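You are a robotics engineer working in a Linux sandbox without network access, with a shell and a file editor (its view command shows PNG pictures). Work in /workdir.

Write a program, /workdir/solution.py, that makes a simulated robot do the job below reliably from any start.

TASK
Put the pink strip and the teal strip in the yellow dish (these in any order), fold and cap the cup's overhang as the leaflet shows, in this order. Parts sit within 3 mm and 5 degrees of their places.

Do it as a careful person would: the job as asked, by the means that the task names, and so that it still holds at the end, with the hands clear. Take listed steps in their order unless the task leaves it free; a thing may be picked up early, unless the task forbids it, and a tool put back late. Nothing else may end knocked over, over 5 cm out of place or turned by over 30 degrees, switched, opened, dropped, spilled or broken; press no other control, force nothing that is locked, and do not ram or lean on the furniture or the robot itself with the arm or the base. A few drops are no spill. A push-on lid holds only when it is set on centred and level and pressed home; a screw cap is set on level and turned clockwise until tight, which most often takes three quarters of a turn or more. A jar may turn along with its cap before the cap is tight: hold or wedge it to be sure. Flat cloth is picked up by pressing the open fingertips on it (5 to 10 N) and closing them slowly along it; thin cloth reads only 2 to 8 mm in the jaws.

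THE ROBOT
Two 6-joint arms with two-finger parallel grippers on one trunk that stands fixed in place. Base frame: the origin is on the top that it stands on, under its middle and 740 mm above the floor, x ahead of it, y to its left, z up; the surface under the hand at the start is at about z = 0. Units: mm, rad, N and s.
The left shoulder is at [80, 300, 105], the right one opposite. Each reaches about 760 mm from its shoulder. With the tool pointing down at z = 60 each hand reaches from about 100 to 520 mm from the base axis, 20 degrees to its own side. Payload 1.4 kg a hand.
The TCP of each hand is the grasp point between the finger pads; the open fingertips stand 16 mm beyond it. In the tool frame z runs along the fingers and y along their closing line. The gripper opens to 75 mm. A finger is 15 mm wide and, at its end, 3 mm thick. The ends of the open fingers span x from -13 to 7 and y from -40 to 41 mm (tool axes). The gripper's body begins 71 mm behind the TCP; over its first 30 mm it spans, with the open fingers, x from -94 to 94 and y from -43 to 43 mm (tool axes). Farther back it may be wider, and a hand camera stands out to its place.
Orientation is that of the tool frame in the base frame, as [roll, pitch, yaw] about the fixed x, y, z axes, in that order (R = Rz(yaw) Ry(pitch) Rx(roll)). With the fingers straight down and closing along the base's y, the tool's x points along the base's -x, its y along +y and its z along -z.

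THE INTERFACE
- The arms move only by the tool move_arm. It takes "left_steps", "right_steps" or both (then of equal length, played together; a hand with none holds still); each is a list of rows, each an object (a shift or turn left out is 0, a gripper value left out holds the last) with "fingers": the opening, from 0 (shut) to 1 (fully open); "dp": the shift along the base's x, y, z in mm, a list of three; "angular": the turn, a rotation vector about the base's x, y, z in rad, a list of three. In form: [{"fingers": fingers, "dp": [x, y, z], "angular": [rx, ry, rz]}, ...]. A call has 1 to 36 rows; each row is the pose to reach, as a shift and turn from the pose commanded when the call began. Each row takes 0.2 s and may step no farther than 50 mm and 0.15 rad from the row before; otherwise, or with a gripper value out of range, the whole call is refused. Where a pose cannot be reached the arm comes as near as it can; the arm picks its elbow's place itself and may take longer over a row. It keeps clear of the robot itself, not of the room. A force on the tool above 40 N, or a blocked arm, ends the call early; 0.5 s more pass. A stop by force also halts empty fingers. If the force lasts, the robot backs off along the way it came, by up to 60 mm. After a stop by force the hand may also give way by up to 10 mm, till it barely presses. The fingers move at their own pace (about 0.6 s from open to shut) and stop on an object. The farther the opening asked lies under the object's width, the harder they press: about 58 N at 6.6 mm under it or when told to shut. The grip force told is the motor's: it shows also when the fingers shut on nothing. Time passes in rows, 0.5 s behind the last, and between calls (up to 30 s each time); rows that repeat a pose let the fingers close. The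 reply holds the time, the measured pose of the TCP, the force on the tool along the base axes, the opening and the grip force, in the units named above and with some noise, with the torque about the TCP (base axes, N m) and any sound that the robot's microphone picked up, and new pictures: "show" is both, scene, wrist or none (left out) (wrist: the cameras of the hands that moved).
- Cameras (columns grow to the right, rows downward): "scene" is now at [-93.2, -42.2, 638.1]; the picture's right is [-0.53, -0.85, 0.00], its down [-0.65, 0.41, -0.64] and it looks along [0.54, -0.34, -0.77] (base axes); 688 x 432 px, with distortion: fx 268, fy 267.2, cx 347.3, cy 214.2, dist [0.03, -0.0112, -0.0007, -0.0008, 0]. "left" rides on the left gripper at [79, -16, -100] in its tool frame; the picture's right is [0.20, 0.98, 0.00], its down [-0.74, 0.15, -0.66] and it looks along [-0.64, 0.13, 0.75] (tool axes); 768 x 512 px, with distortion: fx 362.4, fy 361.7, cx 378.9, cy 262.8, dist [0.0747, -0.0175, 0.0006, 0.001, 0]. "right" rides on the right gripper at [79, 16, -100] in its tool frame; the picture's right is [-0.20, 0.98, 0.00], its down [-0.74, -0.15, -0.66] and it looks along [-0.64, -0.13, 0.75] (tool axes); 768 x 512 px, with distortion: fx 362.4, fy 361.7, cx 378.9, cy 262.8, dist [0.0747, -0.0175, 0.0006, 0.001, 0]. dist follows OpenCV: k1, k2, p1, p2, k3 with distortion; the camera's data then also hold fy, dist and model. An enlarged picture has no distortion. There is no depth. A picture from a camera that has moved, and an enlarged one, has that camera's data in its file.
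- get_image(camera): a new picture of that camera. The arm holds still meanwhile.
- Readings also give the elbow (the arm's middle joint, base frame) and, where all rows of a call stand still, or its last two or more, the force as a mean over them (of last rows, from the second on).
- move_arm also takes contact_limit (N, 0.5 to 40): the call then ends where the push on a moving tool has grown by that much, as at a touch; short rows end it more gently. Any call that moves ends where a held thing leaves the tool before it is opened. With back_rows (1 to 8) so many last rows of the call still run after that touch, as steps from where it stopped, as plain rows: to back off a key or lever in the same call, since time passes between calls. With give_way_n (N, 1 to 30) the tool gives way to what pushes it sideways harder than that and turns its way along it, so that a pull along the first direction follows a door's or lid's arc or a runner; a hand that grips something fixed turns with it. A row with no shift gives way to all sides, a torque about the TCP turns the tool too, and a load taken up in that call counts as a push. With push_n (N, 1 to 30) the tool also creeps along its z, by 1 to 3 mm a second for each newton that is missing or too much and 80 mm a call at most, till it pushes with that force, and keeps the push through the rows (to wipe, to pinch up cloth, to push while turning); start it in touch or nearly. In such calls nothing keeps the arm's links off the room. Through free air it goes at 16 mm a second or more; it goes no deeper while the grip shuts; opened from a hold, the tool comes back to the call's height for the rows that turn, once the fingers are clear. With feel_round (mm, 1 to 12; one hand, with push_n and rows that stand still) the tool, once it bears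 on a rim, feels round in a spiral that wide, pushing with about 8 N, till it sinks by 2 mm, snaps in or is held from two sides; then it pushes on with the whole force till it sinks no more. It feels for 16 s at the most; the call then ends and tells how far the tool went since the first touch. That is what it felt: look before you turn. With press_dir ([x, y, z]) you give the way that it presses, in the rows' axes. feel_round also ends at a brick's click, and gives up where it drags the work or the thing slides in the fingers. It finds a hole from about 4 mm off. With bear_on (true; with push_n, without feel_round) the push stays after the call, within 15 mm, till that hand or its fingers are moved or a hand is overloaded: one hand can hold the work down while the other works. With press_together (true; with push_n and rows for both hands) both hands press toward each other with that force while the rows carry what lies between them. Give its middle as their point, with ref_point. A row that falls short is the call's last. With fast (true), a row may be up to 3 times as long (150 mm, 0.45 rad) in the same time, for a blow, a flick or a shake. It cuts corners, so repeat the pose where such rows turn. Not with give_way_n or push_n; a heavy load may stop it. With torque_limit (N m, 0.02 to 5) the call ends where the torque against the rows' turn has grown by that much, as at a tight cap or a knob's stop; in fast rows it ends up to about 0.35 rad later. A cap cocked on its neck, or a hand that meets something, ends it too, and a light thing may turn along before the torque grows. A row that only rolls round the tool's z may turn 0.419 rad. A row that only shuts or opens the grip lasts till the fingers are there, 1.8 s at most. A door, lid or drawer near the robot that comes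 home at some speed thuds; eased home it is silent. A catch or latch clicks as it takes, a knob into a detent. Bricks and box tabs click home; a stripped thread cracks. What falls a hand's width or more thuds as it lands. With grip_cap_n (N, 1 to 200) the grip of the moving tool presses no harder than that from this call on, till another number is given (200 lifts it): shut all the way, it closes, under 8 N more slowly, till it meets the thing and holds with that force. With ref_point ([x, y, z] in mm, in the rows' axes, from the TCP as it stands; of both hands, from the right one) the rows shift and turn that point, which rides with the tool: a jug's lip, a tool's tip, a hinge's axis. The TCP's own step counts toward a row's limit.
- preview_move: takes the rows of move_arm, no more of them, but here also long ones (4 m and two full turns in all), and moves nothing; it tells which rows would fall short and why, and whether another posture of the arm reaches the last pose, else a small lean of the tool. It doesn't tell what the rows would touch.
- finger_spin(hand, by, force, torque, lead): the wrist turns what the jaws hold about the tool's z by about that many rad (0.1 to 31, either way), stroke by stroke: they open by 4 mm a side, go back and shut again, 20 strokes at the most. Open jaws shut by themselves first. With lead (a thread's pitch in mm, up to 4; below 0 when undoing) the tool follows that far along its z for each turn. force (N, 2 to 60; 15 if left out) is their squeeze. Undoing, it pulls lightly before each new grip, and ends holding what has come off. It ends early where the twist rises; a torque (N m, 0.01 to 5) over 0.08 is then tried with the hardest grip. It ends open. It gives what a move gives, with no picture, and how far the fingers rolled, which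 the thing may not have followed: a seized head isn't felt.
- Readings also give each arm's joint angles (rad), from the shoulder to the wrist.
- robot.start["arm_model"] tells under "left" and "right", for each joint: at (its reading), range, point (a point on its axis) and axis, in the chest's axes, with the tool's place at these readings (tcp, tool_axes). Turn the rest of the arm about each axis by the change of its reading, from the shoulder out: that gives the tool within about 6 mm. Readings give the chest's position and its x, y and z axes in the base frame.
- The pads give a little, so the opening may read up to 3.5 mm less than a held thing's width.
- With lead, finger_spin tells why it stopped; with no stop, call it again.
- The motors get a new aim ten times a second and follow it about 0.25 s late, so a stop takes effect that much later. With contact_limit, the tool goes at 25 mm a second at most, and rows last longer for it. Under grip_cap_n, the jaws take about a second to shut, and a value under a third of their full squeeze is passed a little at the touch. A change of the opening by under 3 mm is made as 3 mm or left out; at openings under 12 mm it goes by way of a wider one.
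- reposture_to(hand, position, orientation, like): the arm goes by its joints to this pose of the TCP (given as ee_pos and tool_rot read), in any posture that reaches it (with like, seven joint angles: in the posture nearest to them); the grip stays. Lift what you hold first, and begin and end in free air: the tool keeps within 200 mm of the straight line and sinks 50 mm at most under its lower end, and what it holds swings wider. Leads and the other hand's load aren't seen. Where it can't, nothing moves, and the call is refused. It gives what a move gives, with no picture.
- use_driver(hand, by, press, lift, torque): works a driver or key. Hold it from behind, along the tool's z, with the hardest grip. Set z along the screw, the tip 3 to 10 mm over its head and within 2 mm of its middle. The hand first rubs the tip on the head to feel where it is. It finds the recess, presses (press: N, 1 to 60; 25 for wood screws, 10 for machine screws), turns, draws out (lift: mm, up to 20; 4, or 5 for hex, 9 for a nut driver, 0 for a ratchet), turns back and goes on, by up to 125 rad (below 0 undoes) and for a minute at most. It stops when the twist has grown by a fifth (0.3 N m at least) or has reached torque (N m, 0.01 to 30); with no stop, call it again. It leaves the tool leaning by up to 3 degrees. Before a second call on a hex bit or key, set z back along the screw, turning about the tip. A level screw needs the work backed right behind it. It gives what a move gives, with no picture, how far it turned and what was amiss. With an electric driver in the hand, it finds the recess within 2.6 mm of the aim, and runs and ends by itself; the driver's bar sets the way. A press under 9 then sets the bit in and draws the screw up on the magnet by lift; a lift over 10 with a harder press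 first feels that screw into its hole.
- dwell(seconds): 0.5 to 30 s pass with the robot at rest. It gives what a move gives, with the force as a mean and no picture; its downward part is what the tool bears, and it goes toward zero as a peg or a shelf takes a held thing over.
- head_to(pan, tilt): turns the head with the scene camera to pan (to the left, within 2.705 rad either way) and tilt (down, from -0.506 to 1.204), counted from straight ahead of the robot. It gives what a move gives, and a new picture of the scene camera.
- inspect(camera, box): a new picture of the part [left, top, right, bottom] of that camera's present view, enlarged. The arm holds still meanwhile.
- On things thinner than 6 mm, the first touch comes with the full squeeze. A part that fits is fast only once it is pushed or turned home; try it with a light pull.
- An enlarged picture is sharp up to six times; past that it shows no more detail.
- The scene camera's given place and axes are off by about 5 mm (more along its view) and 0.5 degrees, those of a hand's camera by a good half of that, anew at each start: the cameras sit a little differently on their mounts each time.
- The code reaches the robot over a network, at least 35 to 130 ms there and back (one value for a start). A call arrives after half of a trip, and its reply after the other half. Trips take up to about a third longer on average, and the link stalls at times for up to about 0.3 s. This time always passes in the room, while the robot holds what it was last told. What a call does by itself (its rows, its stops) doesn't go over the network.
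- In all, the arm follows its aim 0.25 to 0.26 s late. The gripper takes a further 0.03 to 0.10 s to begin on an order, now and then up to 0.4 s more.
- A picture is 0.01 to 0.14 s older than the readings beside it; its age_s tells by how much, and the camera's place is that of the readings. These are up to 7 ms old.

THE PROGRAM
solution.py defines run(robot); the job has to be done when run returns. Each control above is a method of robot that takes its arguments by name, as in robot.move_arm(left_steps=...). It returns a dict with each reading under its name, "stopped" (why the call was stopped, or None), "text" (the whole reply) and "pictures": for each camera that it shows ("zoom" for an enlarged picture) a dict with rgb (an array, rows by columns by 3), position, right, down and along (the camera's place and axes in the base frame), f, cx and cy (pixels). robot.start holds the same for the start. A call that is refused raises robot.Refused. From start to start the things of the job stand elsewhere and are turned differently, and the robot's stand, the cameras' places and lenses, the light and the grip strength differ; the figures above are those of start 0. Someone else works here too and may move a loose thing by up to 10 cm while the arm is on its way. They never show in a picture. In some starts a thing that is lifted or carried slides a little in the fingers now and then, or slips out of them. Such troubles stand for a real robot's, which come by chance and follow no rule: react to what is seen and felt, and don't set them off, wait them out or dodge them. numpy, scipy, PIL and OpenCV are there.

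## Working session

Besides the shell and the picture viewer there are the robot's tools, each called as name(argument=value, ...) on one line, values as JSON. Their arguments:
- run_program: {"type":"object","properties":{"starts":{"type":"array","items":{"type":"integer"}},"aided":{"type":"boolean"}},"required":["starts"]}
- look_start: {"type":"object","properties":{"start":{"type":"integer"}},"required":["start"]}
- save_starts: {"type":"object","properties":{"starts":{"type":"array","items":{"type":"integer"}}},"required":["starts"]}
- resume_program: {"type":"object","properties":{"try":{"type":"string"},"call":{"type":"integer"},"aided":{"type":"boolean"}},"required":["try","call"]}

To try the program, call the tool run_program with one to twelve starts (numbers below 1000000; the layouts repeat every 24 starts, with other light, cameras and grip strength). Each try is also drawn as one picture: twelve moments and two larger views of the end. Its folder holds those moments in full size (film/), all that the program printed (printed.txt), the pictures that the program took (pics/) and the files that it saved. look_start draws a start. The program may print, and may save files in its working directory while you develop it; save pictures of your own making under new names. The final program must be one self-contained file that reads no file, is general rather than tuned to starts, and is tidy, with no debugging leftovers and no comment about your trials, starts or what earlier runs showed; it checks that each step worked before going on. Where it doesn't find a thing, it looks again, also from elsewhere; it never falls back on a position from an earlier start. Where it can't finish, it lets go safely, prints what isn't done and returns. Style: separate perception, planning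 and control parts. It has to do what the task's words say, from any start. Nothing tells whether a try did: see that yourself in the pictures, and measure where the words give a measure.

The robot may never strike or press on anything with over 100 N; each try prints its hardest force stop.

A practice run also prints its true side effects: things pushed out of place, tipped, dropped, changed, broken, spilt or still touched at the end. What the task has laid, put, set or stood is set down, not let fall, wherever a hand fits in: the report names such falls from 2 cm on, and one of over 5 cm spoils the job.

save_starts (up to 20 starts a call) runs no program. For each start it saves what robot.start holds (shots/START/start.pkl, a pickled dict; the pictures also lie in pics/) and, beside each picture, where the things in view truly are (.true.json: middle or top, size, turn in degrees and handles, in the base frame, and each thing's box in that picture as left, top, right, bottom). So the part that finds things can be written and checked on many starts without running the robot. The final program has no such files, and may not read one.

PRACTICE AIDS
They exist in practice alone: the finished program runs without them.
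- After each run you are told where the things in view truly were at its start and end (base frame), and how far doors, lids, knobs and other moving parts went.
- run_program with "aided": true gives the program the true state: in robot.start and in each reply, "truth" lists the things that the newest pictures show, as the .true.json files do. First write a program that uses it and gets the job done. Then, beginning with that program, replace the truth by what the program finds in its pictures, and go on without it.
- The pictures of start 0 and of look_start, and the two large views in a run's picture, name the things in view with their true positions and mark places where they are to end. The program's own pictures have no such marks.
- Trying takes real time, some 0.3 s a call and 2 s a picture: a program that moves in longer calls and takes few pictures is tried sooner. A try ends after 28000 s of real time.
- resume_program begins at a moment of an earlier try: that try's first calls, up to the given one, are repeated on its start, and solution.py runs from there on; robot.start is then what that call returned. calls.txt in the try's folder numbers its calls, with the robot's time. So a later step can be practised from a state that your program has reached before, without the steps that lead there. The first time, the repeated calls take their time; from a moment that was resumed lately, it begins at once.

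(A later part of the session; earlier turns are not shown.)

View /workdir/view/s.png

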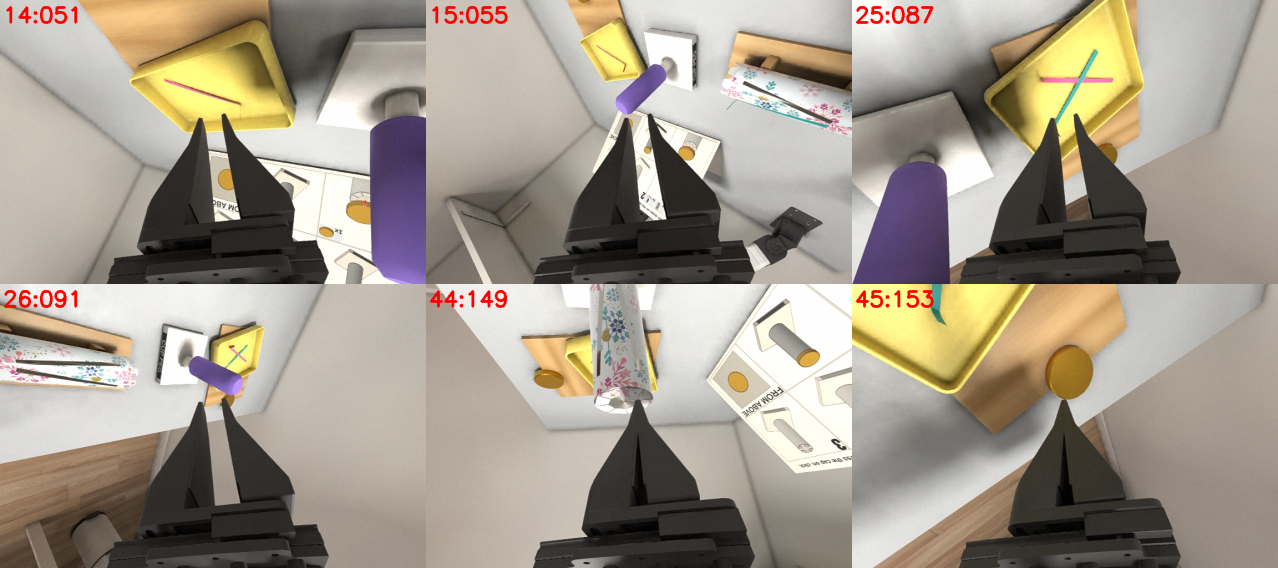

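```bash
cd /workdir && sed -n 420,900p solution.py
```

```text
        order = cv2.convexHull(pixels.astype(np.float32), returnPoints=False)[:, 0]
        following = np.roll(order, -1)
        edge = pixels[following] - pixels[order]
        length = np.linalg.norm(edge, axis=1) + 1e-9
        normals = np.c_[edge[:, 1], -edge[:, 0]] / length[:, None]
        offset = points[:, None] - pixels[order]
        t = np.clip((offset * edge).sum(axis=2) / length ** 2, 0, 1)
        away = offset - t[..., None] * edge
        k = (away ** 2).sum(axis=2).argmin(axis=1)
        away, t = away[rows, k], t[rows, k]
        size = np.linalg.norm(away, axis=1) + 1e-9
        sign = np.where(((offset * normals).sum(axis=2) <= 0).all(axis=1), -1.0, 1.0)
        a, b = piece[order[k]], piece[following[k]]
        t = t * a[:, 2] / (t * a[:, 2] + (1 - t) * b[:, 2])
        better = sign * size < distance
        distance[better] = (sign * size)[better]
        normal[better] = (away * (sign / size)[:, None])[better]
        source[better] = (a + t[:, None] * (b - a))[better]
    return distance, normal, source


# ================================================================ perception: what is where

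# A joint lies off its motor's reading by a fixed offset, by its sag, and by a play that changes as it moves.
OFFSET_SPREAD = np.array([0, 1.3, 1.2, 1.5, 1.3, 2.5]) * DEG
SAG = np.array([0, 0.55, 0.3, 0.9, 0, 0]) * DEG
PLAY_SPREAD = np.array([0.37, 0.22, 0.45, 0.35, 0.5, 0.4]) * DEG
MOUNT_SPREAD = np.r_[2.2, 2.2, 3.8, np.full(3, 0.35 * DEG)]


def spread(shift, turn):
    """Standard deviations along and about a frame's axes, from mm and degrees."""
    return np.r_[np.broadcast_to(shift, 3), np.broadcast_to(turn, 3) * DEG]


def levers(q):
    """How much of the arm's weight hangs on each joint, roughly from 0 to 1."""
    upper, fore, wrist, tool = link_frames(q)
    out = [(point - upper.p) @ heading(q[0]) for point in (fore.p, wrist.p, tool((-44, 0, -110)))]
    return np.array([0, (out[1] + out[2]) / 1000, (out[1] + out[2] - 2 * out[0]) / 600, (out[2] - out[1]) / 130, 0, 0])


class World:
    """A Kalman filter over the arm's joint errors and the poses of its camera and of the things.

    Each frame hangs on a parent (None for the table, or "tool"); its error is a twist along its own axes.
    """

    SLOTS = ("offsets", "play", "camera", "rest", "cup", "pink", "teal", "peg", "dish", "cap", "board")

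    def __init__(self, mount):
        self.offsets, self.play = np.zeros(6), np.zeros(6)
        self.frames = {}
        self.cup_print = None
        self.doubted = ()  # things that may have been moved anywhere since they were last seen
        self.cov = np.diag(np.r_[OFFSET_SPREAD, PLAY_SPREAD, np.zeros(6 * len(self.SLOTS) - 12)] ** 2)
        self.motors, self.reading, self.opening = None, None, FULL_OPENING
        self.place("camera", "tool", mount, MOUNT_SPREAD)

    def copy(self):
        other = object.__new__(World)
        other.__dict__.update(self.__dict__, frames=dict(self.frames), cov=self.cov.copy())
        return other

    def slot(self, name):
        first = 6 * self.SLOTS.index(name)
        return slice(first, first + 6)

    def things(self):
        return [name for name in self.frames if name != "camera"]

    def chain(self, name):
        """A frame and all that it hangs on."""
        return [] if name is None else ["tool"] if name == "tool" else [name] + self.chain(self.frames[name][0])

    def riders(self, name):
        """The things that hang on a frame."""
        return [other for other in self.things() if name in self.chain(other)[1:]]

    def place(self, name, parent, pose, deviations):
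        self.frames[name] = parent, pose
        self.cov[self.slot(name)] = self.cov[:, self.slot(name)] = 0
        self.loosen(name, deviations)

    def rehang(self, name, parent, deviations):
        self.place(name, parent, self.pose(parent).inv() * self.pose(name), deviations)

    def loosen(self, name, deviations):
        self.cov[self.slot(name), self.slot(name)] += np.diag(np.square(deviations))

    def forget(self, name):
        for other in self.riders(name) + [name]:
            self.frames.pop(other, None)

    def follow(self, motors, reading, opening):
        """Take in new readings. The farther the joints moved, the less is known of their play."""
        if self.motors is not None:
            kept, play = np.exp(-np.sqrt(np.linalg.norm(motors - self.motors) / 0.8)), self.slot("play")
            self.play = self.play * kept
            self.cov[play] *= kept
            self.cov[:, play] *= kept
            self.loosen("play", PLAY_SPREAD * np.sqrt(1 - kept ** 2))
        self.motors, self.reading, self.opening = motors, reading, opening

    def error(self, q):
        return self.offsets + self.play + SAG * levers(q)

    def joints(self):
        return self.motors + self.error(self.motors)

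    def pose(self, name):
        if name is None:
            return Pose()
        if name == "tool":
            return tool_at(self.joints()) * tool_at(self.motors).inv() * self.reading
        parent, pose = self.frames[name]
        return self.pose(parent) * pose

    def view_of(self, name):
        return self.pose("camera").inv() * self.pose(name)

    def seen_from_camera(self, name):
        """The pieces of a thing, or of the hand, in the camera's frame, but for those of a strip behind the cup."""
        view = self.view_of(name)
        pieces = [view(piece) for piece in (hand_pieces(self.opening) if name == "tool" else PIECES[name])]
        if name in STRIPS and self.frames[name][0] == "cup":
            cup = self.view_of("cup").inv()
            middles = cup([piece.mean(axis=0) for piece in pieces])
            facing = (unit(middles * [1, 1, 0]) * unit(cup.p - middles)).sum(axis=1)
            return [piece for k, piece in enumerate(pieces) if k == 0 or facing[k] > 0.2]
        return pieces

    def corrected(self, change):
        other = self.copy()
        other.change = change
        other.offsets, other.play = self.offsets + change[:6], self.play + change[6:12]
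        for name, (parent, pose) in self.frames.items():
            other.frames[name] = parent, pose.nudged(change[self.slot(name)])
        return other

    def slopes(self, name, points, directions):
        """How far points of a thing move along directions, as the camera sees it, with each error."""
        slopes = np.zeros((len(points), len(self.cov)))
        for sign, frames in ((1, self.chain(name)), (-1, self.chain("camera"))):
            for frame in frames:
                if frame == "tool":
                    moves = np.array([(directions * np.cross(axis, points - point)).sum(axis=1)
                                      for point, axis in zip(*joint_axes(self.joints()))]).T
                    slopes[:, :12] += sign * np.c_[moves, moves]
                else:
                    pose = self.pose(frame)
                    moments = np.cross(points - pose.p, directions)
                    slopes[:, self.slot(frame)] += sign * np.c_[directions @ pose.R, moments @ pose.R]
        return slopes

    def pixel_slopes(self, picture, name, points, across):
        """How far points of a thing (in the camera's frame) move along directions in the picture with each error."""
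        depth = np.maximum(points[:, 2:], NEAREST)
        sideways = across * picture.K[[0, 1], [0, 1]] / depth
        directions = np.c_[sideways, -(sideways * points[:, :2] / depth).sum(axis=1)]
        camera = self.pose("camera")
        return self.slopes(name, camera(points), directions @ camera.R.T)

    def outline_misfit(self, picture, name, pixels):
        """How far pixels lie outside a thing's outline, and how each error changes that."""
        distance, normal, source = nearest_on_outline(picture, self.seen_from_camera(name), pixels)
        return distance, -self.pixel_slopes(picture, name, source, normal)

    def mark_misfit(self, picture, name, marks, pixels):
        """How far marks on a thing show from the given pixels, and how each error changes that."""
        points = self.view_of(name)(marks)
        slopes = self.pixel_slopes(picture, name, points.repeat(2, axis=0), np.tile(np.eye(2), (len(points), 1)))
        return (picture.pixels(points) - pixels).ravel(), slopes

    def doubt(self, slopes):
        """The standard deviation of quantities with these slopes."""
        return np.sqrt(np.maximum(((slopes @ self.cov) * slopes).sum(axis=1), 0))

    def surprise(self, other, name):
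        """By how many standard deviations another belief has a thing elsewhere, as seen from the camera."""
        place = self.pose(name).p
        shift = self.pose("camera")(other.view_of(name).p) - place
        slopes = self.slopes(name, np.tile(place, (3, 1)), np.eye(3))
        return np.sqrt(shift @ np.linalg.solve(slopes @ self.cov @ slopes.T + np.eye(3), shift))

    def fitted(self, misfit, widest, noise, count, start=None):
        """The belief that makes misfit(belief) small, stray measurements aside, beginning at the belief start.

        As neighbouring measurements err alike, all of them together weigh no more than count do.
        """
        size = len(self.cov)
        world, change = (self, np.zeros(size)) if start in (None, self) else (start, start.change)
        first_gate = np.clip(2.5 * self.doubt(misfit(world)[1]) + 3, 4, widest)
        for progress in (0, 0, 0.2, 0.4, 0.6, 0.8, 1, 1):
            distance, slopes = misfit(world)
            gate = first_gate ** (1 - progress) * (3.3 * noise) ** progress
            weight = np.maximum(1 - (distance / gate) ** 2, 0) ** 2
            weight *= min(1, count / max(weight.sum(), 1)) / (0.8 * noise + 0.06 * gate) ** 2
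            cov = np.linalg.solve(np.eye(size) + self.cov @ (slopes.T * weight) @ slopes, self.cov)
            change = cov @ (slopes.T * weight) @ (slopes @ change - distance)
            world = self.corrected(change)
        world.cov = (cov + cov.T) / 2
        return world


# ================================================================ perception: finding and following things

TABLE_LOW, TABLE_HIGH = np.array([120.0, -390.0]), np.array([900.0, 20.0])  # where things are looked for
STANDS_AT = {"peg": 0.0, "rest": 0.0, "dish": BOARD_TOP, "cap": BOARD_TOP, "board": 0.0}
FIRST_SPREAD = {"peg": spread((60, 60, 0.1), 0.05), "cap": spread((60, 60, 2.5), (8, 8, 0)),
                **dict.fromkeys(("rest", "dish", "board"), spread((60, 60, 0.1), (0.05, 0.05, 20)))}
SLIDE_SPREAD = {"cup": spread(2.5, 3), "cap": spread((1.5, 1.5, 3), (5, 5, 0)),
                **dict.fromkeys(STRIPS, spread((3, 0.3, 3), (2, 10, 2)))}
PRINT_SHAPE, PRINT_STEP, PATCH = (320, 170), 0.5, 28  # the cup's print is kept as a map with 0.5 mm a cell


def white_of(shot, camera):
    """The camera's colour cast, from the grey table top."""
    picture = Picture(shot, np.ones(3))
    spots = corners(np.arange(150, 650, 8), np.arange(-360, -100, 8), (0,))
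    pixels = picture.pixels(camera.inv()(spots))
    colours = picture.colours_at(pixels[picture.holds(picture.frame, pixels)])
    colours = colours[(colours.min(axis=1) > 60) & (colours.min(axis=1) > 0.7 * colours.max(axis=1))]
    return np.median(colours / colours.mean(axis=1, keepdims=True), axis=0) if len(colours) > 50 else np.ones(3)


def grown(mask, radius):
    return cv2.dilate(mask.astype(np.uint8), cv2.getStructuringElement(cv2.MORPH_ELLIPSE, (2 * radius + 1,) * 2)) > 0


def open_view(world, picture, name, margin=8):
    """The pixels in which nothing known stands in front of a thing."""
    def depth(thing):
        if "tool" in world.chain(thing):
            return 0
        return np.inf if thing == "board" else np.linalg.norm(np.vstack(world.seen_from_camera(thing)).mean(axis=0))

    region = picture.frame & ~picture.silhouette(world.seen_from_camera("tool"), margin)
    for other in world.things():
        if other not in world.chain(name) and (name in world.chain(other) or depth(other) < depth(name)):
            region &= ~picture.silhouette(world.seen_from_camera(other), 2 if other in STRIPS else 4)
    return region


def agreement(world, picture, name):
    """How much of a thing's expected outline is in view, and how well edges and colour bear it out."""
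    pieces, region, mask = world.seen_from_camera(name), open_view(world, picture, name), picture.mask(name)
    shape = picture.silhouette(pieces)
    rim = grown(shape, 1) & ~shape
    border = grown(~mask, 2) & (grown(mask, 3) | grown(picture.edges, 1))
    whole = cv2.arcLength(cv2.convexHull(picture.pixels(np.vstack(pieces)).astype(np.float32)), True)
    shown = (rim & region).sum() / max(min(whole, 2500), rim.sum(), 1)
    outlined = (rim & region & border).sum() / max((rim & region).sum(), 1)
    coloured = (shape & region & grown(mask, 1)).sum() / max((shape & region).sum(), 1)
    return shown, min(outlined, coloured * (3 if name == "cap" else 1.3))


def fitted_outlines(world, picture, outlines, widest, noise=0.75, start=None):
    """The belief that brings things' outlines onto the given pixels."""
    outlines = {name: pixels[::1 + len(pixels) // 300] for name, pixels in outlines.items() if len(pixels) > 3}

    def misfit(belief):
        misfits = [belief.outline_misfit(picture, name, pixels) for name, pixels in outlines.items()]
        return [np.concatenate(part) for part in zip(*misfits)]

    return world.fitted(misfit, widest, noise, 25 * len(outlines), start) if outlines else world


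def followed(world, picture, names, widest=40):
    """The belief after fitting things to the outlines of their colours, near where they are expected."""
    if names == ["cap"]:
        return cap_followed(world, picture)
    fit = world
    for reach in (widest, 8):
        outlines = {}
        for name in names:
            near = open_view(fit, picture, name) & picture.silhouette(fit.seen_from_camera(name), reach)
            outlines[name] = picture.outline(picture.mask(name), near)
        fit = fitted_outlines(world, picture, outlines, reach, start=fit)
    return fit


def cap_scores(picture, view, shifts, gold, edges):
    """How well the cap, shifted along and tipped about its axes, lays its rims on edges and its wall on its colour."""
    eye = view.inv().p
    ahead, side = np.arctan2(eye[1], eye[0]), np.arccos(CAP_RADIUS / max(np.hypot(*eye[:2]), CAP_RADIUS))
    arcs = (-side, side, 15), (-0.8, 0.8, 9), (-side, side, 2), (side, 2 * np.pi - side, 15)
    near, front, ends, far = (np.array([heading(ahead + angle) for angle in np.linspace(*arc)]) for arc in arcs)
    turns = Rotation.from_rotvec(np.c_[shifts[:, 3:], np.zeros(len(shifts))]).as_matrix()

    def mean_of(image, directions, radius, *heights):
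        points = np.vstack([radius * directions + height * UP for height in heights])
        pixels = picture.pixels(view(points @ turns.transpose(0, 2, 1) + shifts[:, None, :3]))
        return map_coordinates(image, [pixels[..., 1], pixels[..., 0]], order=1).mean(axis=1)

    steepness = turns[:, :, 2] @ unit(eye - CAP_HEIGHT * UP)  # bare metal loses its colour where it is seen at a graze
    rims = (mean_of(edges, near, 29.85, 0, 0, 10.5) * 1.5 + mean_of(edges, near, 28.4, CAP_HEIGHT) / 2
            + mean_of(edges, ends, 29.85, 1, 4, 7, 10) + mean_of(edges, far, 28.6, CAP_HEIGHT))
    inside = (mean_of(gold, front, 29.85, 2, 5, 8)
              + np.clip((steepness - 0.37) * 10, -1, 1) * mean_of(gold, far, 18, CAP_HEIGHT) / 2)
    outside = mean_of(gold, near, 32, -2) + mean_of(gold, ends, 32.5, 3, 8) + mean_of(gold, far, 32, CAP_HEIGHT + 2)
    return rims + inside - outside / 2


def cap_followed(world, picture):
    """The belief after trying the cap in many likely poses, and then fitting it to the edges round the best."""
    pose, region = world.pose("cap"), open_view(world, picture, "cap", 2)
    slopes = world.slopes("cap", pose([[0, 0, 0]] * 3 + [[0, 1, 0], [-1, 0, 0]]), pose.R.T[[0, 1, 2, 2, 2]])
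    slopes[3:] -= slopes[2]
    firmness = np.linalg.inv(slopes @ world.cov @ slopes.T + 1e-6 * np.eye(5))
    shift, cov = np.zeros(5), 2.5 * np.linalg.inv(firmness + np.diag(spread(8, 10)[:5] ** -2))
    gold, edges = (picture.mask("cap") - 0.5) * region, (np.tanh(picture.contrast / 0.35) - 0.2) * region
    random = np.random.default_rng(0)
    for blur in (4, 3, 2.2, 1.6, 1.2, 0.9, 0.7, 0.7):
        shifts = random.multivariate_normal(shift, cov, 1200)
        blurred = [cv2.GaussianBlur(image, (0, 0), blur) for image in (gold, edges)]
        scores = cap_scores(picture, world.view_of("cap"), shifts, *blurred)
        best = shifts[np.argsort(0.01 * ((shifts @ firmness) * shifts).sum(axis=1) - scores)[:60]]
        shift, cov = best.mean(axis=0), 1.8 * np.cov(best.T)
    fit = world.corrected(world.cov @ slopes.T @ firmness @ shift)
    for _ in range(2):
        outline = picture.outline(picture.silhouette(fit.seen_from_camera("cap")), open_view(fit, picture, "cap", 3))
        fit = fitted_outlines(world, picture, {"cap": outline}, 4, 0.6, fit)
    return fit


def with_fingertips(world, picture):
    """The belief after finding the dark fingertips, which tell how the camera sits on the hand."""
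    view = world.view_of("tool")
    tips = [view(corners((-22, 14), (y - 12, y + 12), (-2, 24))) for y in (-world.opening / 2, world.opening / 2)]
    region, value = picture.silhouette(tips), picture.hsv[..., 2]
    dark = value < np.sqrt(np.prod(np.percentile(value[region], (10, 75))))
    return fitted_outlines(world, picture, {"tool": picture.outline(dark, region)}, 20, 0.5)


def on_level(picture, camera, pixels, height):
    """Where pixels' rays meet a level plane."""
    rays = picture.rays(pixels) @ camera.R.T
    return camera.p + rays * (height - camera.p[2]) / np.minimum(rays[..., 2:], -1e-3)


def patches(mask):
    """The largest connected patches of a mask."""
    _, labels, stats, _ = cv2.connectedComponentsWithStats(mask.astype(np.uint8))
    areas = stats[1:, cv2.CC_STAT_AREA]
    return [labels == k + 1 for k in np.argsort(-areas)[:5] if areas[k] > 25]


def rest_by_strips(world, picture):
    """Where the rest may stand, going by the strips on its cup: the teal one lies left of the pink one."""
    strips = [on_level(picture, world.pose("camera"), np.argwhere(patch)[:, ::-1], 75)[:, :2]
              for name in STRIPS for patch in patches(picture.mask(name))[:1]]
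    if len(strips) < 2:
        return []
    pink, teal = (strip.mean(axis=0) for strip in strips)
    x, y = np.linalg.eigh(sum(np.cov(strip.T) for strip in strips))[1][:, 1]
    side = np.sign((teal - pink) @ [-y, x])
    middle = Pose([*(pink + teal) / 2, 0], axis_turn(2, np.arctan2(side * y, side * x) - 0.04))
    return [middle * Pose((along, 0, 0)) for along in (0, -15, 15, -30, 30, -45) if on_table(middle.p)]


def searched(world, picture, name):
    """Poses at which a thing's shape covers a patch of its colour, the best first."""
    camera, riders = world.pose("camera"), world.riders(name)
    beneath = () if name == "board" else ("rest", "dish", "board")
    others = [other for other in world.things() if other not in (name, *riders, *beneath)]
    hidden = picture.silhouette(sum((world.seen_from_camera(other) for other in others + ["tool"]), []), 4)
    region = (picture.frame & ~hidden)[::2, ::2]
    mask = picture.mask(name)[::2, ::2] & region
    turns = FIRST_SPREAD[name][5] > 10 * DEG

    def pose_of(x, y, yaw):
        return Pose((x, y, STANDS_AT[name]), axis_turn(2, yaw))

    def overlap(place, patch):
        view = camera.inv() * pose_of(*place)
        shape = picture.silhouette([view(piece) for piece in PIECES[name]], scale=0.5) & region
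        wanted = patch | mask & shape
        if name == "rest" and "cup" in riders:
            shape &= ~picture.silhouette([(view * CUP_ON_REST)(PIECES["cup"][0])], scale=0.5)
        return (shape & wanted).sum() / max((shape | wanted).sum(), 1)

    def climb(place, patch):
        best = overlap(place, patch)
        for size in (24, 12, 6, 3):
            moves = np.diag([size, size, size / 100])[:3 if turns else 2]
            for _ in range(8):
                neighbours = place + np.vstack([moves, -moves])
                scores = [overlap(neighbour, patch) for neighbour in neighbours]
                if max(scores) <= best:
                    break
                best, place = max(scores), neighbours[np.argmax(scores)]
        return best, pose_of(*place[:2], (place[2] + np.pi / 2) % np.pi - np.pi / 2)

    found = []
    for patch in patches(mask):
        spot = on_level(picture, camera, 2 * np.argwhere(patch).mean(axis=0)[::-1], STANDS_AT[name] + MIDDLES[name][2])
        if on_table(spot) and unit(camera.p - spot)[2] > 0.2:
            found += [climb(np.r_[spot[:2], yaw], patch) for yaw in (degrees(-60, 60, 40) if turns else [0.0])]
    return [pose for score, pose in sorted(found, key=lambda pair: -pair[0]) if score > 0.55]


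def on_table(point):
    return np.all(point[:2] > TABLE_LOW) and np.all(point[:2] < TABLE_HIGH)


def glimpses(world, picture, name):
    """Poses at which a thing may stand, of which the picture may show only a part; the likeliest first."""
    if name != "rest":
        return searched(world, picture, name)
    if name not in world.frames:  # the board is of the same wood, but bears no strips
        return rest_by_strips(world, picture)
    poses = rest_by_strips(world, picture) if set(STRIPS) <= set(world.riders(name)) else []
    return [pose for pose in poses + searched(world, picture, name) if pose.gap(world.pose(name))[0] < 160]


def found_anew(world, picture, name, best):
    """The belief after finding a thing anywhere in the picture; None unless it shows and agrees better than best."""
    first, found = name not in world.frames, None
    strips = [strip for strip in STRIPS if name == "rest" and (first or strip in world.riders(name))]
    for pose in glimpses(world, picture, name)[:3 + 3 * len(strips)]:
        fit = world.copy()
        fit.place(name, None, pose, FIRST_SPREAD[name])
        if first and strips:
            fit.place("cup", "rest", CUP_ON_REST, spread((0.3, 0.3, 1.5), (0.2, 0.2, 3)))
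            for strip in strips:
                fit.place(strip, "cup", STRIP_SHAPES[strip].on_cup, spread(0.5, 0.7))
        fit = followed(fit, picture, [*strips, name], 30 if strips else 14)
        shown, shares = np.transpose([agreement(fit, picture, member) for member in (*strips, name)])
        whole = shown[-1] > (0.3 if name in ("rest", "board") else 0.55) and (not first or np.all(shown[:-1] > 0.5))
        if shown[-1] > 0.25 and on_table(fit.pose(name).p) and shares[-1] > best and np.all(shares[shown > 0.5] > 0.7):
            best, found = shares[-1] + 0.01, fit if whole else None
    return found


def cup_surface(rows, columns):
    """Points on the cup's side, from their places in its unrolled print."""
    angle = (np.asarray(columns) - PRINT_SHAPE[1] / 2) * PRINT_STEP / CUP_RADIUS
    along = (rows - PRINT_SHAPE[0] / 2) * PRINT_STEP
    return np.stack([CUP_RADIUS * np.cos(angle), CUP_RADIUS * np.sin(angle), along], axis=-1)


def unrolled(world, picture):
    """The pattern on the cup's side, laid flat, and where the picture shows it well."""
    view, surface = world.view_of("cup"), cup_surface(*np.indices(PRINT_SHAPE))
    points = view(surface)
    facing = -(unit(points) * ((surface * [1, 1, 0]) @ view.R.T)).sum(axis=-1) / CUP_RADIUS
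    pixels = picture.pixels(points)
    shown = (facing > 0.3) & (points[..., 2] < 450 * facing) & picture.holds(open_view(world, picture, "cup"), pixels)
    weight = shown[..., None] * np.ones(3, np.float32)
    shades = cv2.GaussianBlur(np.log(picture.colours_at(pixels) + 12), (0, 0), 1)
    ground = cv2.GaussianBlur(shades * weight, (0, 0), 7) / (cv2.GaussianBlur(weight, (0, 0), 7) + 1e-4)
    return np.clip(shades - ground, -0.4, 0.3) * weight, shown


def peak_of(scores):
    """Where a row of scores is highest, to a part of a step."""
    k = int(np.clip(np.argmax(scores), 1, len(scores) - 2))
    a, b, c = scores[k - 1:k + 2]
    return k + np.clip((c - a) / max(4 * b - 2 * a - 2 * c, 1e-9), -1, 1)


def print_marks(world, picture, reach):
    """Marks of the cup's remembered print, the pixels at which they show, and how many were in view."""
    (pattern, known), (current, shown) = world.cup_print, unrolled(world, picture)
    current = np.pad(current, ((reach, reach), (reach, reach), (0, 0)))
    places, shifts, tried = [], [], 0
    for row, column in itertools.product(range(0, PRINT_SHAPE[0] - PATCH, 16), range(0, PRINT_SHAPE[1] - PATCH, 14)):
        patch = np.s_[row:row + PATCH, column:column + PATCH]
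        if known[patch].mean() > 0.75 and shown[patch].mean() > 0.9 and pattern[patch].std() > 0.06:
            tried += 1
            window = current[row:row + PATCH + 2 * reach, column:column + PATCH + 2 * reach]
            scores = cv2.matchTemplate(window, pattern[patch], cv2.TM_CCOEFF_NORMED)
            if scores.max() > 0.6:
                places.append(np.array([row, column]) + (PATCH - 1) / 2)
                shifts.append([peak_of(scores.max(axis=1)) - reach, peak_of(scores.max(axis=0)) - reach])
    places, shifts = np.reshape(places, (-1, 2)), np.reshape(shifts, (-1, 2))
    view = world.view_of("cup")
    return cup_surface(*places.T), picture.pixels(view(cup_surface(*(places + shifts).T))), tried
```

```bash
cd /workdir && sed -n 900,1400p solution.py
```

```text
def cup_sides(world, picture):
    """Points on the cup's two straight edges, found within a few pixels of where they are expected."""
    view, region = world.view_of("cup"), open_view(world, picture, "cup")
    eye, steps, found = view.inv().p, np.arange(-4.5, 4.6, 0.5), []
    for side, z in itertools.product((-1, 1), np.arange(-78, 70, 13)):
        angle = np.arctan2(eye[1], eye[0]) + side * np.arccos(CUP_RADIUS / max(np.hypot(*eye[:2]), CUP_RADIUS))
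        line = picture.pixels(view(CUP_RADIUS * heading(angle) + np.outer(z + np.arange(0, 13, 0.5), UP)))
        if picture.holds(region, line).all():
            across = unit(line[-1] - line[0])[::-1] * [1, -1]
            colours = picture.colours_at(line[:, None] + steps[:, None] * across)
            strength = np.linalg.norm(np.median(colours[:, 3:] - colours[:, :-3], axis=0), axis=1)
            if strength.max() > 7 and 0 < strength.argmax() < len(strength) - 1:
                found.append(line.mean(axis=0) + (steps[0] + 0.5 * (peak_of(strength) + 1.5)) * across)
    return np.reshape(found, (-1, 2))


def with_cup(world, picture):
    """The belief after fitting the cup to its print and its sides, how many marks were in view and how many agree."""
    tried = agreeing = 0
    if world.cup_print is not None:
        fit = world
        for reach in (36, 16, 5):
            marks, pixels, tried = print_marks(fit, picture, reach)
            if len(marks) < 5:
                return world, tried, 0
            fit = world.fitted(lambda belief: belief.mark_misfit(picture, "cup", marks, pixels), 90, 1.2, 25, fit)
        agreeing = (np.abs(fit.mark_misfit(picture, "cup", marks, pixels)[0]).reshape(-1, 2).max(axis=1) < 2.5).sum()
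        if agreeing < max(5, 0.3 * tried):
            return world, tried, 0
        world = fit
    return fitted_outlines(world, picture, {"cup": cup_sides(world, picture)}, 5, 0.6), tried, agreeing


def remember_print(world, picture, afresh=False):
    """Add what the picture shows of the cup's print to what is known of it, or put it in its stead."""
    pattern, shown = unrolled(world, picture)
    if not afresh:
        old, known = world.cup_print
        pattern, shown = np.where(known[..., None], old, pattern), shown | known
    if shown.mean() > 0.15:
        world.cup_print = pattern, shown


def lies_in_dish(world, picture, name):
    """Whether a strip's tint shows within the dish's rim."""
    rim = world.view_of("dish")(rounded_rectangle(DISH_HALF - 6, 13, DISH_RIM))
    hues = picture.hsv[picture.silhouette([rim]) & open_view(world, picture, "dish") & (picture.hsv[..., 1] > 0.25), 0]
    first, last = TINTS[name]
    return len(hues) > 0 and ((hues - np.median(hues) - first) % 360 < last - first).sum() > 15


def tracked(world, picture, name):
    """The belief after fitting a thing near where it is expected. If that goes badly, it may have slid or moved."""
    fit, held = followed(world, picture, [name]), name in world.riders("tool")
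    shown, share = agreement(fit, picture, name)
    strained = world.surprise(fit, name) > (4 if held else 3)
    if (share < 0.85 or strained) and (held or name in STANDS_AT and shown > 0.3):
        loose = world.copy()
        loose.loosen(name, SLIDE_SPREAD[name] if held or world.frames[name][0] else FIRST_SPREAD[name] / 3)
        loose = followed(loose, picture, [name])
        if agreement(loose, picture, name)[1] > (share - 0.02 if strained else max(share + 0.08, 0.85)):
            return loose
    return fit


def thing_observed(world, picture, name, wanted):
    """The belief after looking for a thing by its colour, and whether it showed: None if it was not expected in view.

    It is searched in the whole picture if it is unknown or missing, or if it is wanted and fits poorly.
    """
    fit, showed, share = world, None, 0
    if name in world.frames and agreement(world, picture, name)[0] > (0.35 if name == "dish" else 0.15):
        near = tracked(world, picture, name)
        shown, share = agreement(near, picture, name)
        if share > 0.65:
            fit, showed = near, True
        elif shown > (0.22 if name == "rest" else 0.4):
            showed = False
    good = 0.85 if name == "rest" else 0.72  # the rest's long sides also agree when it is shifted along them
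    sought = wanted and share < good or showed is False or name not in world.frames
    if sought and name in STANDS_AT and name not in world.riders("tool"):
        anew = found_anew(world, picture, name, good)
        if anew is not None:
            return anew, True
    return fit, showed


def cup_observed(world, picture, wanted):
    """The belief after looking for the cup by its print, and whether it showed: None if it was not expected in view.

    Where it is wanted and missing from its peg's place, it is tried wherever the two may have been moved.
    """
    if "cup" not in world.frames:
        return world, None
    if "cup" in world.riders("tool"):
        world.loosen("cup", SLIDE_SPREAD["cup"])
    fit, tried, agreeing = with_cup(world, picture)
    if wanted and not agreeing and "cup" in world.riders("peg"):
        for shift in corners(np.arange(-100, 101, 25), np.arange(-100, 101, 25), (0,)):
            moved = world.copy()
            moved.place("peg", None, world.pose("peg").shifted(shift), spread((12, 12, 0.1), (0.05, 0.05, 10)))
            moved, _, count = with_cup(moved, picture)
            if count > max(agreeing, 9):
                fit, agreeing = moved, count
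    if agreeing:
        remember_print(fit, picture)
    return fit, True if agreeing else False if tried > 12 else None


def observed(world, picture, wanted=None):
    """The belief after a picture, the things that it showed, and those that were not where expected.

    The cup's print is the surest guide, so it goes first, and once more at the end if it fails. The wanted thing
    is next, and the peg is always wanted, as it stands tall in the arm's way.
    """
    showed = {}
    world, showed["cup"] = cup_observed(world, picture, False)
    for name in (wanted, "peg", "dish", "rest", "cap", *STRIPS):
        if name is not None and name not in showed:
            world, showed[name] = thing_observed(world, picture, name, name in (wanted, "peg"))
    if not showed["cup"]:
        world, showed["cup"] = cup_observed(world, picture, wanted == "cup")
    return world, {name for name in showed if showed[name]}, {name for name in showed if showed[name] is False}


# ================================================================ planning: reach, clearance, routes

# In the tool frame, from the camera to the free part of its picture: with empty fingers, and past a held cup.
SIGHT, SIGHT_PAST_CUP = unit([[-0.42, -0.07, 0.9], [-0.42, 0.33, 0.85]])
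HEIGHTS = {"peg": 195.0, "rest": 105.0, "dish": 45.0}
FREE = 1000.0  # an allowance for what the fingers are meant to touch


def short_of(wanted, values, softness=0.7):
    """By how much values fall short of what is wanted, with a rounded onset."""
    return np.logaddexp(0, (wanted - values) / softness) * softness


def strains(q):
    """They grow from 0 to 1 as joints come near their stops, and as the elbow straightens."""
    return short_of(1, np.minimum(q - JOINT_LOW, JOINT_HIGH - q) / [0.2, 0.2, 0.4, 0.15, 0.2, 0.25], 0.1)


class Space:
    """Where the arm can go, for one belief about the world and one opening of the fingers."""

    def __init__(self, world, opening):
        self.world = world
        self.fingers = finger_spheres(opening)
        held, tool = world.riders("tool"), world.pose("tool").inv()
        for name in held:
            spheres = LOAD_SPHERES[name]
            self.fingers = np.vstack([self.fingers, np.c_[(tool * world.pose(name))(spheres[:, :3]), spheres[:, 3]]])
        poses = {name: world.pose(name) for name in world.things() if name not in held}
        self.solids = [(name, solid) for name, pose in poses.items() for solid in solids_of(name, pose)]
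        self.solids += [("table", Solid(Pose(), (-2000, -2000, -500), (2000, 2000, 0))),
                        ("trunk", cylinder(Pose(), 60, 0, 110)), ("mast", cylinder(Pose(), 40, 0, 800))]
        if "dish" in poses and "board" not in poses:
            self.solids.append(("board", cylinder(Pose(poses["dish"].p * [1, 1, 0]), 205, 0, BOARD_TOP)))
        # The arm keeps to its own side of the table, and above all that it has not found yet.
        left = max([pose.p[1] + 60 for pose in poses.values()] + [-10])
        self.solids.append(("left", Solid(Pose((0, left, 0), axis_turn(0, -0.3)), (-2000, 0, -500), (2000, 900, 2000))))
        unseen = [height for name, height in HEIGHTS.items() if name not in poses or name in world.doubted]
        if unseen:
            self.solids.append(("unseen", Solid(Pose(), (140, -2000, 0), (2000, 2000, max(unseen)))))

    def joints(self, tool):
        """The joint angles for this tool pose, or None where the motors cannot take them."""
        q = joints_for(tool)
        if q is not None:
            motors = q - self.world.error(q)
            if np.all(motors >= JOINT_LOW) and np.all(motors <= JOINT_HIGH):
                return q
        return None

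    def gaps(self, q, allow=()):
        """The gaps between the arm and each solid. To those of the fingers and their load, allow adds by name."""
        upper, fore, wrist, tool = link_frames(q)
        groups = ((fore, FOREARM_SPHERES), (wrist, WRIST_SPHERES), (tool, PALM_SPHERES), (tool, self.fingers))
        points = np.vstack([frame(spheres[:, :3]) for frame, spheres in groups])
        radii = np.concatenate([spheres[:, 3] for _, spheres in groups])
        hand, fingers = len(FOREARM_SPHERES) + len(WRIST_SPHERES), len(points) - len(self.fingers)
        own = (cylinder(Pose(ARM_BASE), 55, 0, 145), cylinder(upper, 42, 0, UPPER_ARM[2]))
        least = [(solid.distance(points[hand:]) - radii[hand:]).min() for solid in own]
        for name, solid in self.solids:
            gaps = solid.distance(points) - radii
            gaps[fingers:] += dict(allow).get(name, 0)
            least.append(gaps.min())
        return np.array(least)

    def clearance(self, q, allow=()):
        return self.gaps(q, allow).min()

    def feasible(self, options, margin, allow=()):
        """Of options (cost, tool poses, anything else), those that are in reach and clear, the cheapest first."""
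        reached = []
        for option in options:
            joints = list(itertools.takewhile(lambda q: q is not None, map(self.joints, option[1])))
            if len(joints) == len(option[1]):
                cost = option[0] + max((strains(q - self.world.error(q)) ** 2).sum() for q in joints)
                reached.append((cost + 0.05 * np.linalg.norm(joints[0] - self.world.joints()), joints, option))
        for _, joints, option in sorted(reached, key=lambda entry: entry[0]):
            if all(self.clearance(q, allow) > margin for q in joints):
                yield option

    def best(self, seeds, faults, margin, allow=()):
        """The clear tool pose with the least faults, searched from seeds of joint angles; None if none is clear."""
        def all_faults(q):
            return np.r_[faults(tool_at(q)), 4 * strains(q - error), 3 * short_of(margin, self.gaps(q, allow))]

        error = self.world.error(seeds[0])
        low, high = JOINT_LOW + error + 0.02, JOINT_HIGH + error - 0.02
        fits = [least_squares(all_faults, q, bounds=(low, high), diff_step=1e-4, ftol=1e-3, max_nfev=50)
                for q in np.clip(seeds, low, high)]
        clear = [fit for fit in fits if self.clearance(fit.x, allow) > margin - 1.5]
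        return tool_at(min(clear, key=lambda fit: fit.cost).x) if clear else None

    def route(self, goal, margin=22.0):
        """Joint angles that lead from here to the goal with clearance; None if no way is found."""
        start = self.world.joints()
        ends = [(tool_at(q).p, self.gaps(q) - 1) for q in (start, goal)]

        def free(a, b):
            shift, turn = tool_at(a).gap(tool_at(b))
            count = 2 + int(shift / 15 + turn / 0.1)
            for t in (np.arange(1, count + 1) * 0.618) % 1:
                q = a + t * (b - a)
                needed = np.min([gaps + 0.25 * np.linalg.norm(tool_at(q).p - p) for p, gaps in ends], axis=0)
                if np.any(self.gaps(q) < np.minimum(needed, margin)):
                    return False
            return True

        if free(start, goal):
            return [start, goal]
        random, routes = np.random.default_rng(0), []
        for scale in np.linspace(0.1, 0.8, 1500):
            shares = np.sort(random.random(random.integers(1, 3)))
            detour = scale * (random.normal(size=6) * [0.5, 0.5, 0.5, 0.8, 0.5, 0.5] + [0, -0.6, 0, 0, 0, 0])
            vias = [start + share * (goal - start) + detour for share in shares]
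            if all(self.joints(tool_at(q)) is not None for q in vias):
                routes.append([start, *vias, goal])
        weights = np.array([2, 2, 1.5, 1, 1, 0.5])
        routes.sort(key=lambda route: np.linalg.norm(np.diff(route, axis=0) * weights, axis=1).sum())
        return next((route for route in routes if all(free(a, b) for a, b in zip(route, route[1:]))), None)

    def viewpoints(self, target, distance):
        """Tool poses from which the camera looks down on a point, the best first."""
        here, options = self.world.joints(), []
        sight = SIGHT_PAST_CUP if "cup" in self.world.riders("tool") else SIGHT
        for turn, lean, roll in itertools.product(degrees(-60, 60, 30), degrees(-15, 60, 15), degrees(-100, 100, 25)):
            axes = tool_axes(bearing(target) + turn, lean, roll)
            slant = np.arccos(-(axes @ sight)[2])
            for share in (1, 0.8, 1.25) if slant < 65 * DEG else ():
                pose = placing(CAMERA_AT + share * distance * sight, target, axes)
                options.append((slant + 2 * abs(share - 1) + 0.1 * abs(roll - here[5]), [pose]))
        for _, (pose,) in self.feasible(options, 25):
            line = np.linspace(pose(CAMERA_AT), target, 24)[:-6]
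            if all(solid.distance(line).min() > 20 for name, solid in self.solids if name in ("peg", "cup")):
                yield pose


# ================================================================ planning: grasps and placements

STRIP_OPENING, CAP_OPENING = 22.0, 72.0
CAP_FORCES = (17, 22, 28)
CAP_RANGE = 672  # so far from the arm's base the fingers can take the cap
CUP_WAY = np.linspace(PEG_TOP + CUP_HALF + 25, CUP_ON_PEG - 20, 9)  # heights on the way down
CAP_WAY = (FOOT_HEIGHT + 20, FOOT_HEIGHT - CAP_HEIGHT)
CAP_SHORT = 1.2  # the cap is aimed so far short of the cup's axis, since beyond it it cocks more easily


def backed(pose, distance):
    """A tool pose drawn back along its fingers."""
    return pose * Pose((0, 0, -distance))


def raised(pose, height):
    """A tool pose lifted from the shoulder alone, which takes no more reach."""
    swing = axis_turn(2, bearing(pose(-HAND)))
    shoulder = Pose(ARM_BASE + swing @ SHOULDER, swing)
    return shoulder.nudged([0, 0, 0, 0, -height / np.linalg.norm(pose.p - ARM_BASE), 0]) * shoulder.inv() * pose


def overhead(world):
    """A pose straight over the tool with the hand and its load higher than the peg; None if there is none."""
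    blind, tool = world.copy(), world.pose("tool")
    blind.forget("peg")
    side = heading(bearing(tool.p) - np.pi / 2)
    options = [(height / 100 + dip, [Pose(tool.p + height * UP, rot(dip * side) @ tool.R)])
               for height, dip in itertools.product(range(0, 360, 20), degrees(0, 75, 15))]
    return next((pose for _, (pose,) in Space(blind, world.opening).feasible(options, 25)), None)


def strip_in_dish(world, name, tool):
    """For the points of a held strip, with the tool at this pose: their gaps to the dish's walls and to its floor."""
    points = (world.pose("dish").inv() * tool * world.frames[name][1])(STRIP_SHAPES[name].spine)
    return (DISH_HALF - np.abs(points[:, :2])).ravel(), points[:, 2] - DISH_FLOOR - STRIP_WIDTH / 2


def strip_place(space, name, near=None):
    """The tool's pose that has a held strip low and well inside the dish; None if there is none."""
    def faults(tool):
        walls, floor = strip_in_dish(space.world, name, tool)
        return np.r_[0.4 * floor[2:].mean(), 4 * short_of(1, floor), 0.2 * short_of(30, walls), 2 * short_of(14, walls)]

    swing = bearing(space.world.pose("dish").p)
    seeds = [joints_for(near)] if near else corners([swing], [0.9], [0.9], (0.4, 0.9), (1.0, 1.6, 2.2), (-1.1, 0, 1.1))
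    tool = space.best(seeds, faults, 4, {"board": 4})
    walls, floor = strip_in_dish(space.world, name, tool or Pose())
    return tool if walls.min() > 9 and floor.mean() < 40 else None


def strip_holds(space, name):
    """Grasps of a strip's tail, in the strip's frame, that lie square on its faces."""
    strip, options = space.world.pose(name), []
    for flip, swing, tip in itertools.product((0, np.pi), degrees(-70, 70, 5), degrees(-4, 4, 4)):
        axes = axis_turn(0, tip) @ axis_turn(1, np.pi + swing) @ axis_turn(2, flip)
        grasp = placing(np.array([-1.0, 0, 9]), (0, 0, 11.5), axes)
        tool = strip * grasp
        options.append((0.5 * swing ** 2 + 8 * abs(tip), [backed(tool, 35), tool, tool.shifted(30 * UP)], grasp))
    return (grasp for _, _, grasp in space.feasible(options, 8, {name: FREE, "cup": 6}))


def over_peg(world, hold, turn, height):
    """The tool's pose when a thing, held at the pose hold, stands upright in line with the peg at this height."""
    peg = world.pose("peg").p
    facing = hold.R.T @ UP
    spin = bearing(peg) + turn - np.arctan2(facing[1], facing[0])
    return Pose(peg + height * UP, axis_turn(2, spin)) * hold.inv()


def turn_at_peg(space, hold, heights):
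    """The direction from which a thing, held at the pose hold, can be brought over the peg at all these heights."""
    options = [(abs(turn), [over_peg(space.world, hold, turn, height) for height in heights], turn)
               for turn in degrees(-40, 40, 10)]
    allow = {"peg": FREE, "cup": FREE, "cap": FREE, "table": 40, "board": 40}
    return next((turn for _, _, turn in space.feasible(options, 8, allow)), None)


def peg_views(space, turn):
    """Poses near the peg with the held cup rolled aside, so that the camera sees past it."""
    q = joints_for(over_peg(space.world, space.world.frames["cup"][1], turn, PEG_TOP + 55))
    options = []
    for roll, dip, back in itertools.product(degrees(-75, 75, 150), degrees(0, 20, 10), (20, 45, 70)):
        tool = tool_at(q + [0, 0, 0, 0, 0, roll])
        tool = Pose(tool.p - back * heading(q[0]), rot(dip * heading(q[0] + np.pi / 2)) @ tool.R)
        options.append((back / 100 - dip, [tool]))
    return (pose for _, (pose,) in space.feasible(options, 20))


def cup_holds(space):
    """Grasps round the cup, in its frame, with which it can also be set on the peg.

    They lie near its foot if it has to draw the cap nearer.
    """
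    cup, options = space.world.pose("cup"), []
    top = cup.R.T @ UP
    middle = np.array([0, 0, 22]) if cap_spare_reach(space.world) > 15 else 60 * UP + 4 * top
    for lean, around, z in itertools.product(degrees(0, 25, 5), degrees(-20, 20, 5), (0, 6, -6)):
        axes = axis_turn(2, np.arctan2(top[1], top[0]) + around) @ axis_turn(1, -np.pi / 2 - lean) @ axis_turn(2, np.pi)
        grasp = Pose(middle + z * UP, axes)
        tool = cup * grasp
        cost = abs(lean - 15 * DEG) + 2 * abs(around) + abs(z) / 50
        options.append((cost, [backed(tool, 55), tool, tool.shifted(30 * UP)], grasp))
    for _, _, grasp in space.feasible(options, 8, {"cup": FREE, "rest": 5}):
        if turn_at_peg(space, grasp.inv(), CUP_WAY) is not None:
            yield grasp


# The fingertip's way over a tab: distance from the cup's axis, and height over its foot.
TAB_STROKE = np.array([(38, 22), (38, 9), (26, 9), (18, 7), (16, 3), (16, -4), (16, -4), (16, -4), (16, 22)])
TAB_SHIFTS = ((0, 0), (-3, -2), (3, -2), (-5, -3), (5, -3), (0, -4))  # of the press, in each round over standing tabs
TIP_LEAD = 2.5  # the leaning fingertips bear on a tab so far ahead of their lowest corner


def tab_stroke(cup, angle, axes, shift=(0, 0)):
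    """Tool poses that push one tab over and press it flat with the closed fingertips."""
    way = TAB_STROKE + (TAB_STROKE < (20, 5)) * shift
    points = cup([out * heading(angle) + (CUP_HALF + height) * UP for out, height in way])
    return [placing(FINGERTIP, point - TIP_LEAD * heading(bearing(cup.p)), axes) for point in points]


def folding_axes(space):
    """The most upright tool axes with which all tabs are in reach."""
    cup, options = space.world.pose("cup"), []
    for lean in degrees(30, 60, 2.5):
        axes = tool_axes(bearing(cup.p), lean)
        options.append((lean, [tab_stroke(cup, angle, axes)[0].shifted(10 * UP) for angle in TAB_ANGLES], axes))
    return next((axes for _, _, axes in space.feasible(options, 3)), None)


def cup_views(space):
    """Poses, higher than the cup on its peg, from which the camera sees its side."""
    foot = space.world.pose("cup")(CUP_HALF * UP)
    options = [(order, [Pose(foot + 55 * UP - back * heading(bearing(foot)), tool_axes(bearing(foot), lean))])
               for order, back in enumerate((70, 130, 10)) for lean in degrees(45, 55, 10)]
    return (pose for _, (pose,) in space.feasible(options, 8))


def cap_seated(world):
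    """Whether the cap lies over the cup's foot, centred and level."""
    cap = world.pose("cup").inv() * world.pose("cap")
    off_centre, too_high = np.linalg.norm(cap.p[:2]), cap.p[2] - (CUP_HALF - CAP_SKIRT)
    return off_centre < 5 and abs(too_high) < 4.5 and cap.R[2, 2] > np.cos(7 * DEG)


def cap_press(space):
    """The most upright tool pose with the closed fingertips on the middle of the cap, from which it can press hard."""
    top, options = space.world.pose("cap")(CAP_HEIGHT * UP), []
    for lean in degrees(25, 60, 2.5):
        tool = placing(FINGERTIP, top, tool_axes(bearing(top), lean))
        q = joints_for(tool)
        if q is not None and space.joints(tool_at(bearing_down(q, max(CAP_FORCES)))) is not None:
            options.append((lean, [tool.shifted(25 * UP), tool]))
    return next((tool for _, (_, tool) in space.feasible(options, 3, {"cap": FREE, "cup": FREE})), None)


def cap_holds(space):
    """Grasps across the cap, in its frame, with which it can also be set on the cup."""
    cap, options = space.world.pose("cap"), []
    level = Pose(cap.p, turn_onto(UP, cap.R[:, 2]))
    for turn, lean in itertools.product(degrees(-50, 50, 10), degrees(20, 60, 2)):
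        tool = level * placing(FINGERTIP, (0, 0, 1.5), tool_axes(bearing(cap.p) + turn, lean))
        if joints_for(tool) is not None:
            options.append((abs(turn) / 2 + abs(lean - 44 * DEG), [raised(tool, 30), tool], cap.inv() * tool))
    for sunk in (0, 7):  # a cap that touches the table may seem to be sunk in it
        for _, _, grasp in space.feasible(options, 2, {"cap": FREE, "board": 9 + sunk, "table": 2 + sunk}):
            if turn_at_peg(space, grasp.inv(), (CAP_WAY[0] + 20, CAP_WAY[1])) is not None:
                yield grasp


def cap_spare_reach(world):
    return CAP_RANGE - np.linalg.norm((world.pose("cap").p - ARM_BASE)[:2])


def outside(world, name, points):
    """How far points lie outside the edge of the board or the dish, as seen from above."""
    half = BOARD_HALF if name == "board" else DISH_HALF
    return Solid(world.pose(name), (*-half, -500), (*half, 500)).distance(np.array(points))


def cap_laid(world, point):
    """The pose of the cap at this place: on the board, beside it or over its edge."""
    return Pose([*point[:2], np.interp(outside(world, "board", [point])[0], (0, CAP_RADIUS), (BOARD_TOP, 0))])


def cap_shift(world):
    """The shift that brings the cap into reach, clear of the dish and of the board's edge; None if it needs none."""
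    cap, spare = world.pose("cap").p, cap_spare_reach(world)
    beside = outside(world, "board", [cap])[0]
    if spare > 0 and not 25 < beside < 45:
        return None
    to_far_edge, to_right_edge = BOARD_HALF + world.pose("board").inv()(cap)[:2] * [-1, 1]
    if to_far_edge < 22 and -10 < to_right_edge < 26:  # tipped over the corner, it hooks on it if drawn straight back
        return world.pose("board").R @ [-25, -25, 0]
    turns = degrees(-30, 30, 5)
    shifts = np.array([min(spare - 25, -35) / np.cos(turn) * heading(bearing(cap) + turn) for turn in turns])
    # From the table it is drawn away from the board, from the board's edge along it, and else well onto the board.
    ends = outside(world, "board", cap + shifts)
    faults = short_of(55, ends) if beside > 20 else np.abs(ends - beside) if beside > -4 else short_of(35, -ends)
    return shifts[np.argmin(faults + 2 * short_of(55, outside(world, "dish", cap + shifts)) + 10 * np.abs(turns))]


def rake_way(space, shift, deeper):
    """Tool poses that lower the held cup's mouth behind the cap and draw it along by a shift, or None."""
    cap, hold, options = space.world.pose("cap").p, space.world.frames["cup"][1], []
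    facing, pull = hold.R.T @ UP, unit(shift)
    beside, behind = outside(space.world, "board", [cap, cap - (CAP_RADIUS + 18) * pull])
    # Coming from outside the board, the rim must not catch its edge.
    level = 0 if beside > 20 else BOARD_TOP + 4 * (behind > -6)
    # The cup stands, and tilts, on the near point of its rim.
    upright = Pose((CUP_RADIUS, 0, CUP_HALF), axis_turn(2, -np.arctan2(facing[1], facing[0])))
    for turn, tilt, gap in itertools.product(degrees(-10, 10, 5), degrees(0, 35, 5), (18, 13, 8)):
        ahead = bearing(cap) + turn
        mouth = np.r_[cap[:2], level - deeper] - (CAP_RADIUS + CUP_RADIUS + gap) * pull
        rim = Pose(mouth - CUP_RADIUS * heading(ahead), axis_turn(2, ahead) @ axis_turn(1, -tilt))
        tool = rim * upright * hold.inv()
        if joints_for(tool) is not None:
            end = tool.shifted(shift + gap * pull)
            way = [raised(tool, 45), tool, end, raised(end.shifted(-10 * pull), 45)]
            options.append((2 * abs(turn) + tilt - gap / 20, way))
    return next((way for _, way in space.feasible(options, 8, dict.fromkeys(("cap", "board", "table"), FREE))), None)


# ================================================================ control

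LEAST_WIDTH = {"pink": 0.2, "teal": 0.2, "cup": 45, "cap": 45}  # what the jaws read while they hold a thing
GRASP_SPREAD = {"cup": spread(1.5, 1.5), "cap": spread((0.5, 0.5, 1), (1.5, 1.5, 0)),
                **dict.fromkeys(STRIPS, spread((1.5, 0.5, 1.5), (3, 5, 3)))}


class GiveUp(Exception):
    """The job cannot go on."""


class Dropped(Exception):
    """The thing in hand is gone."""


def reading_of(reply):
```

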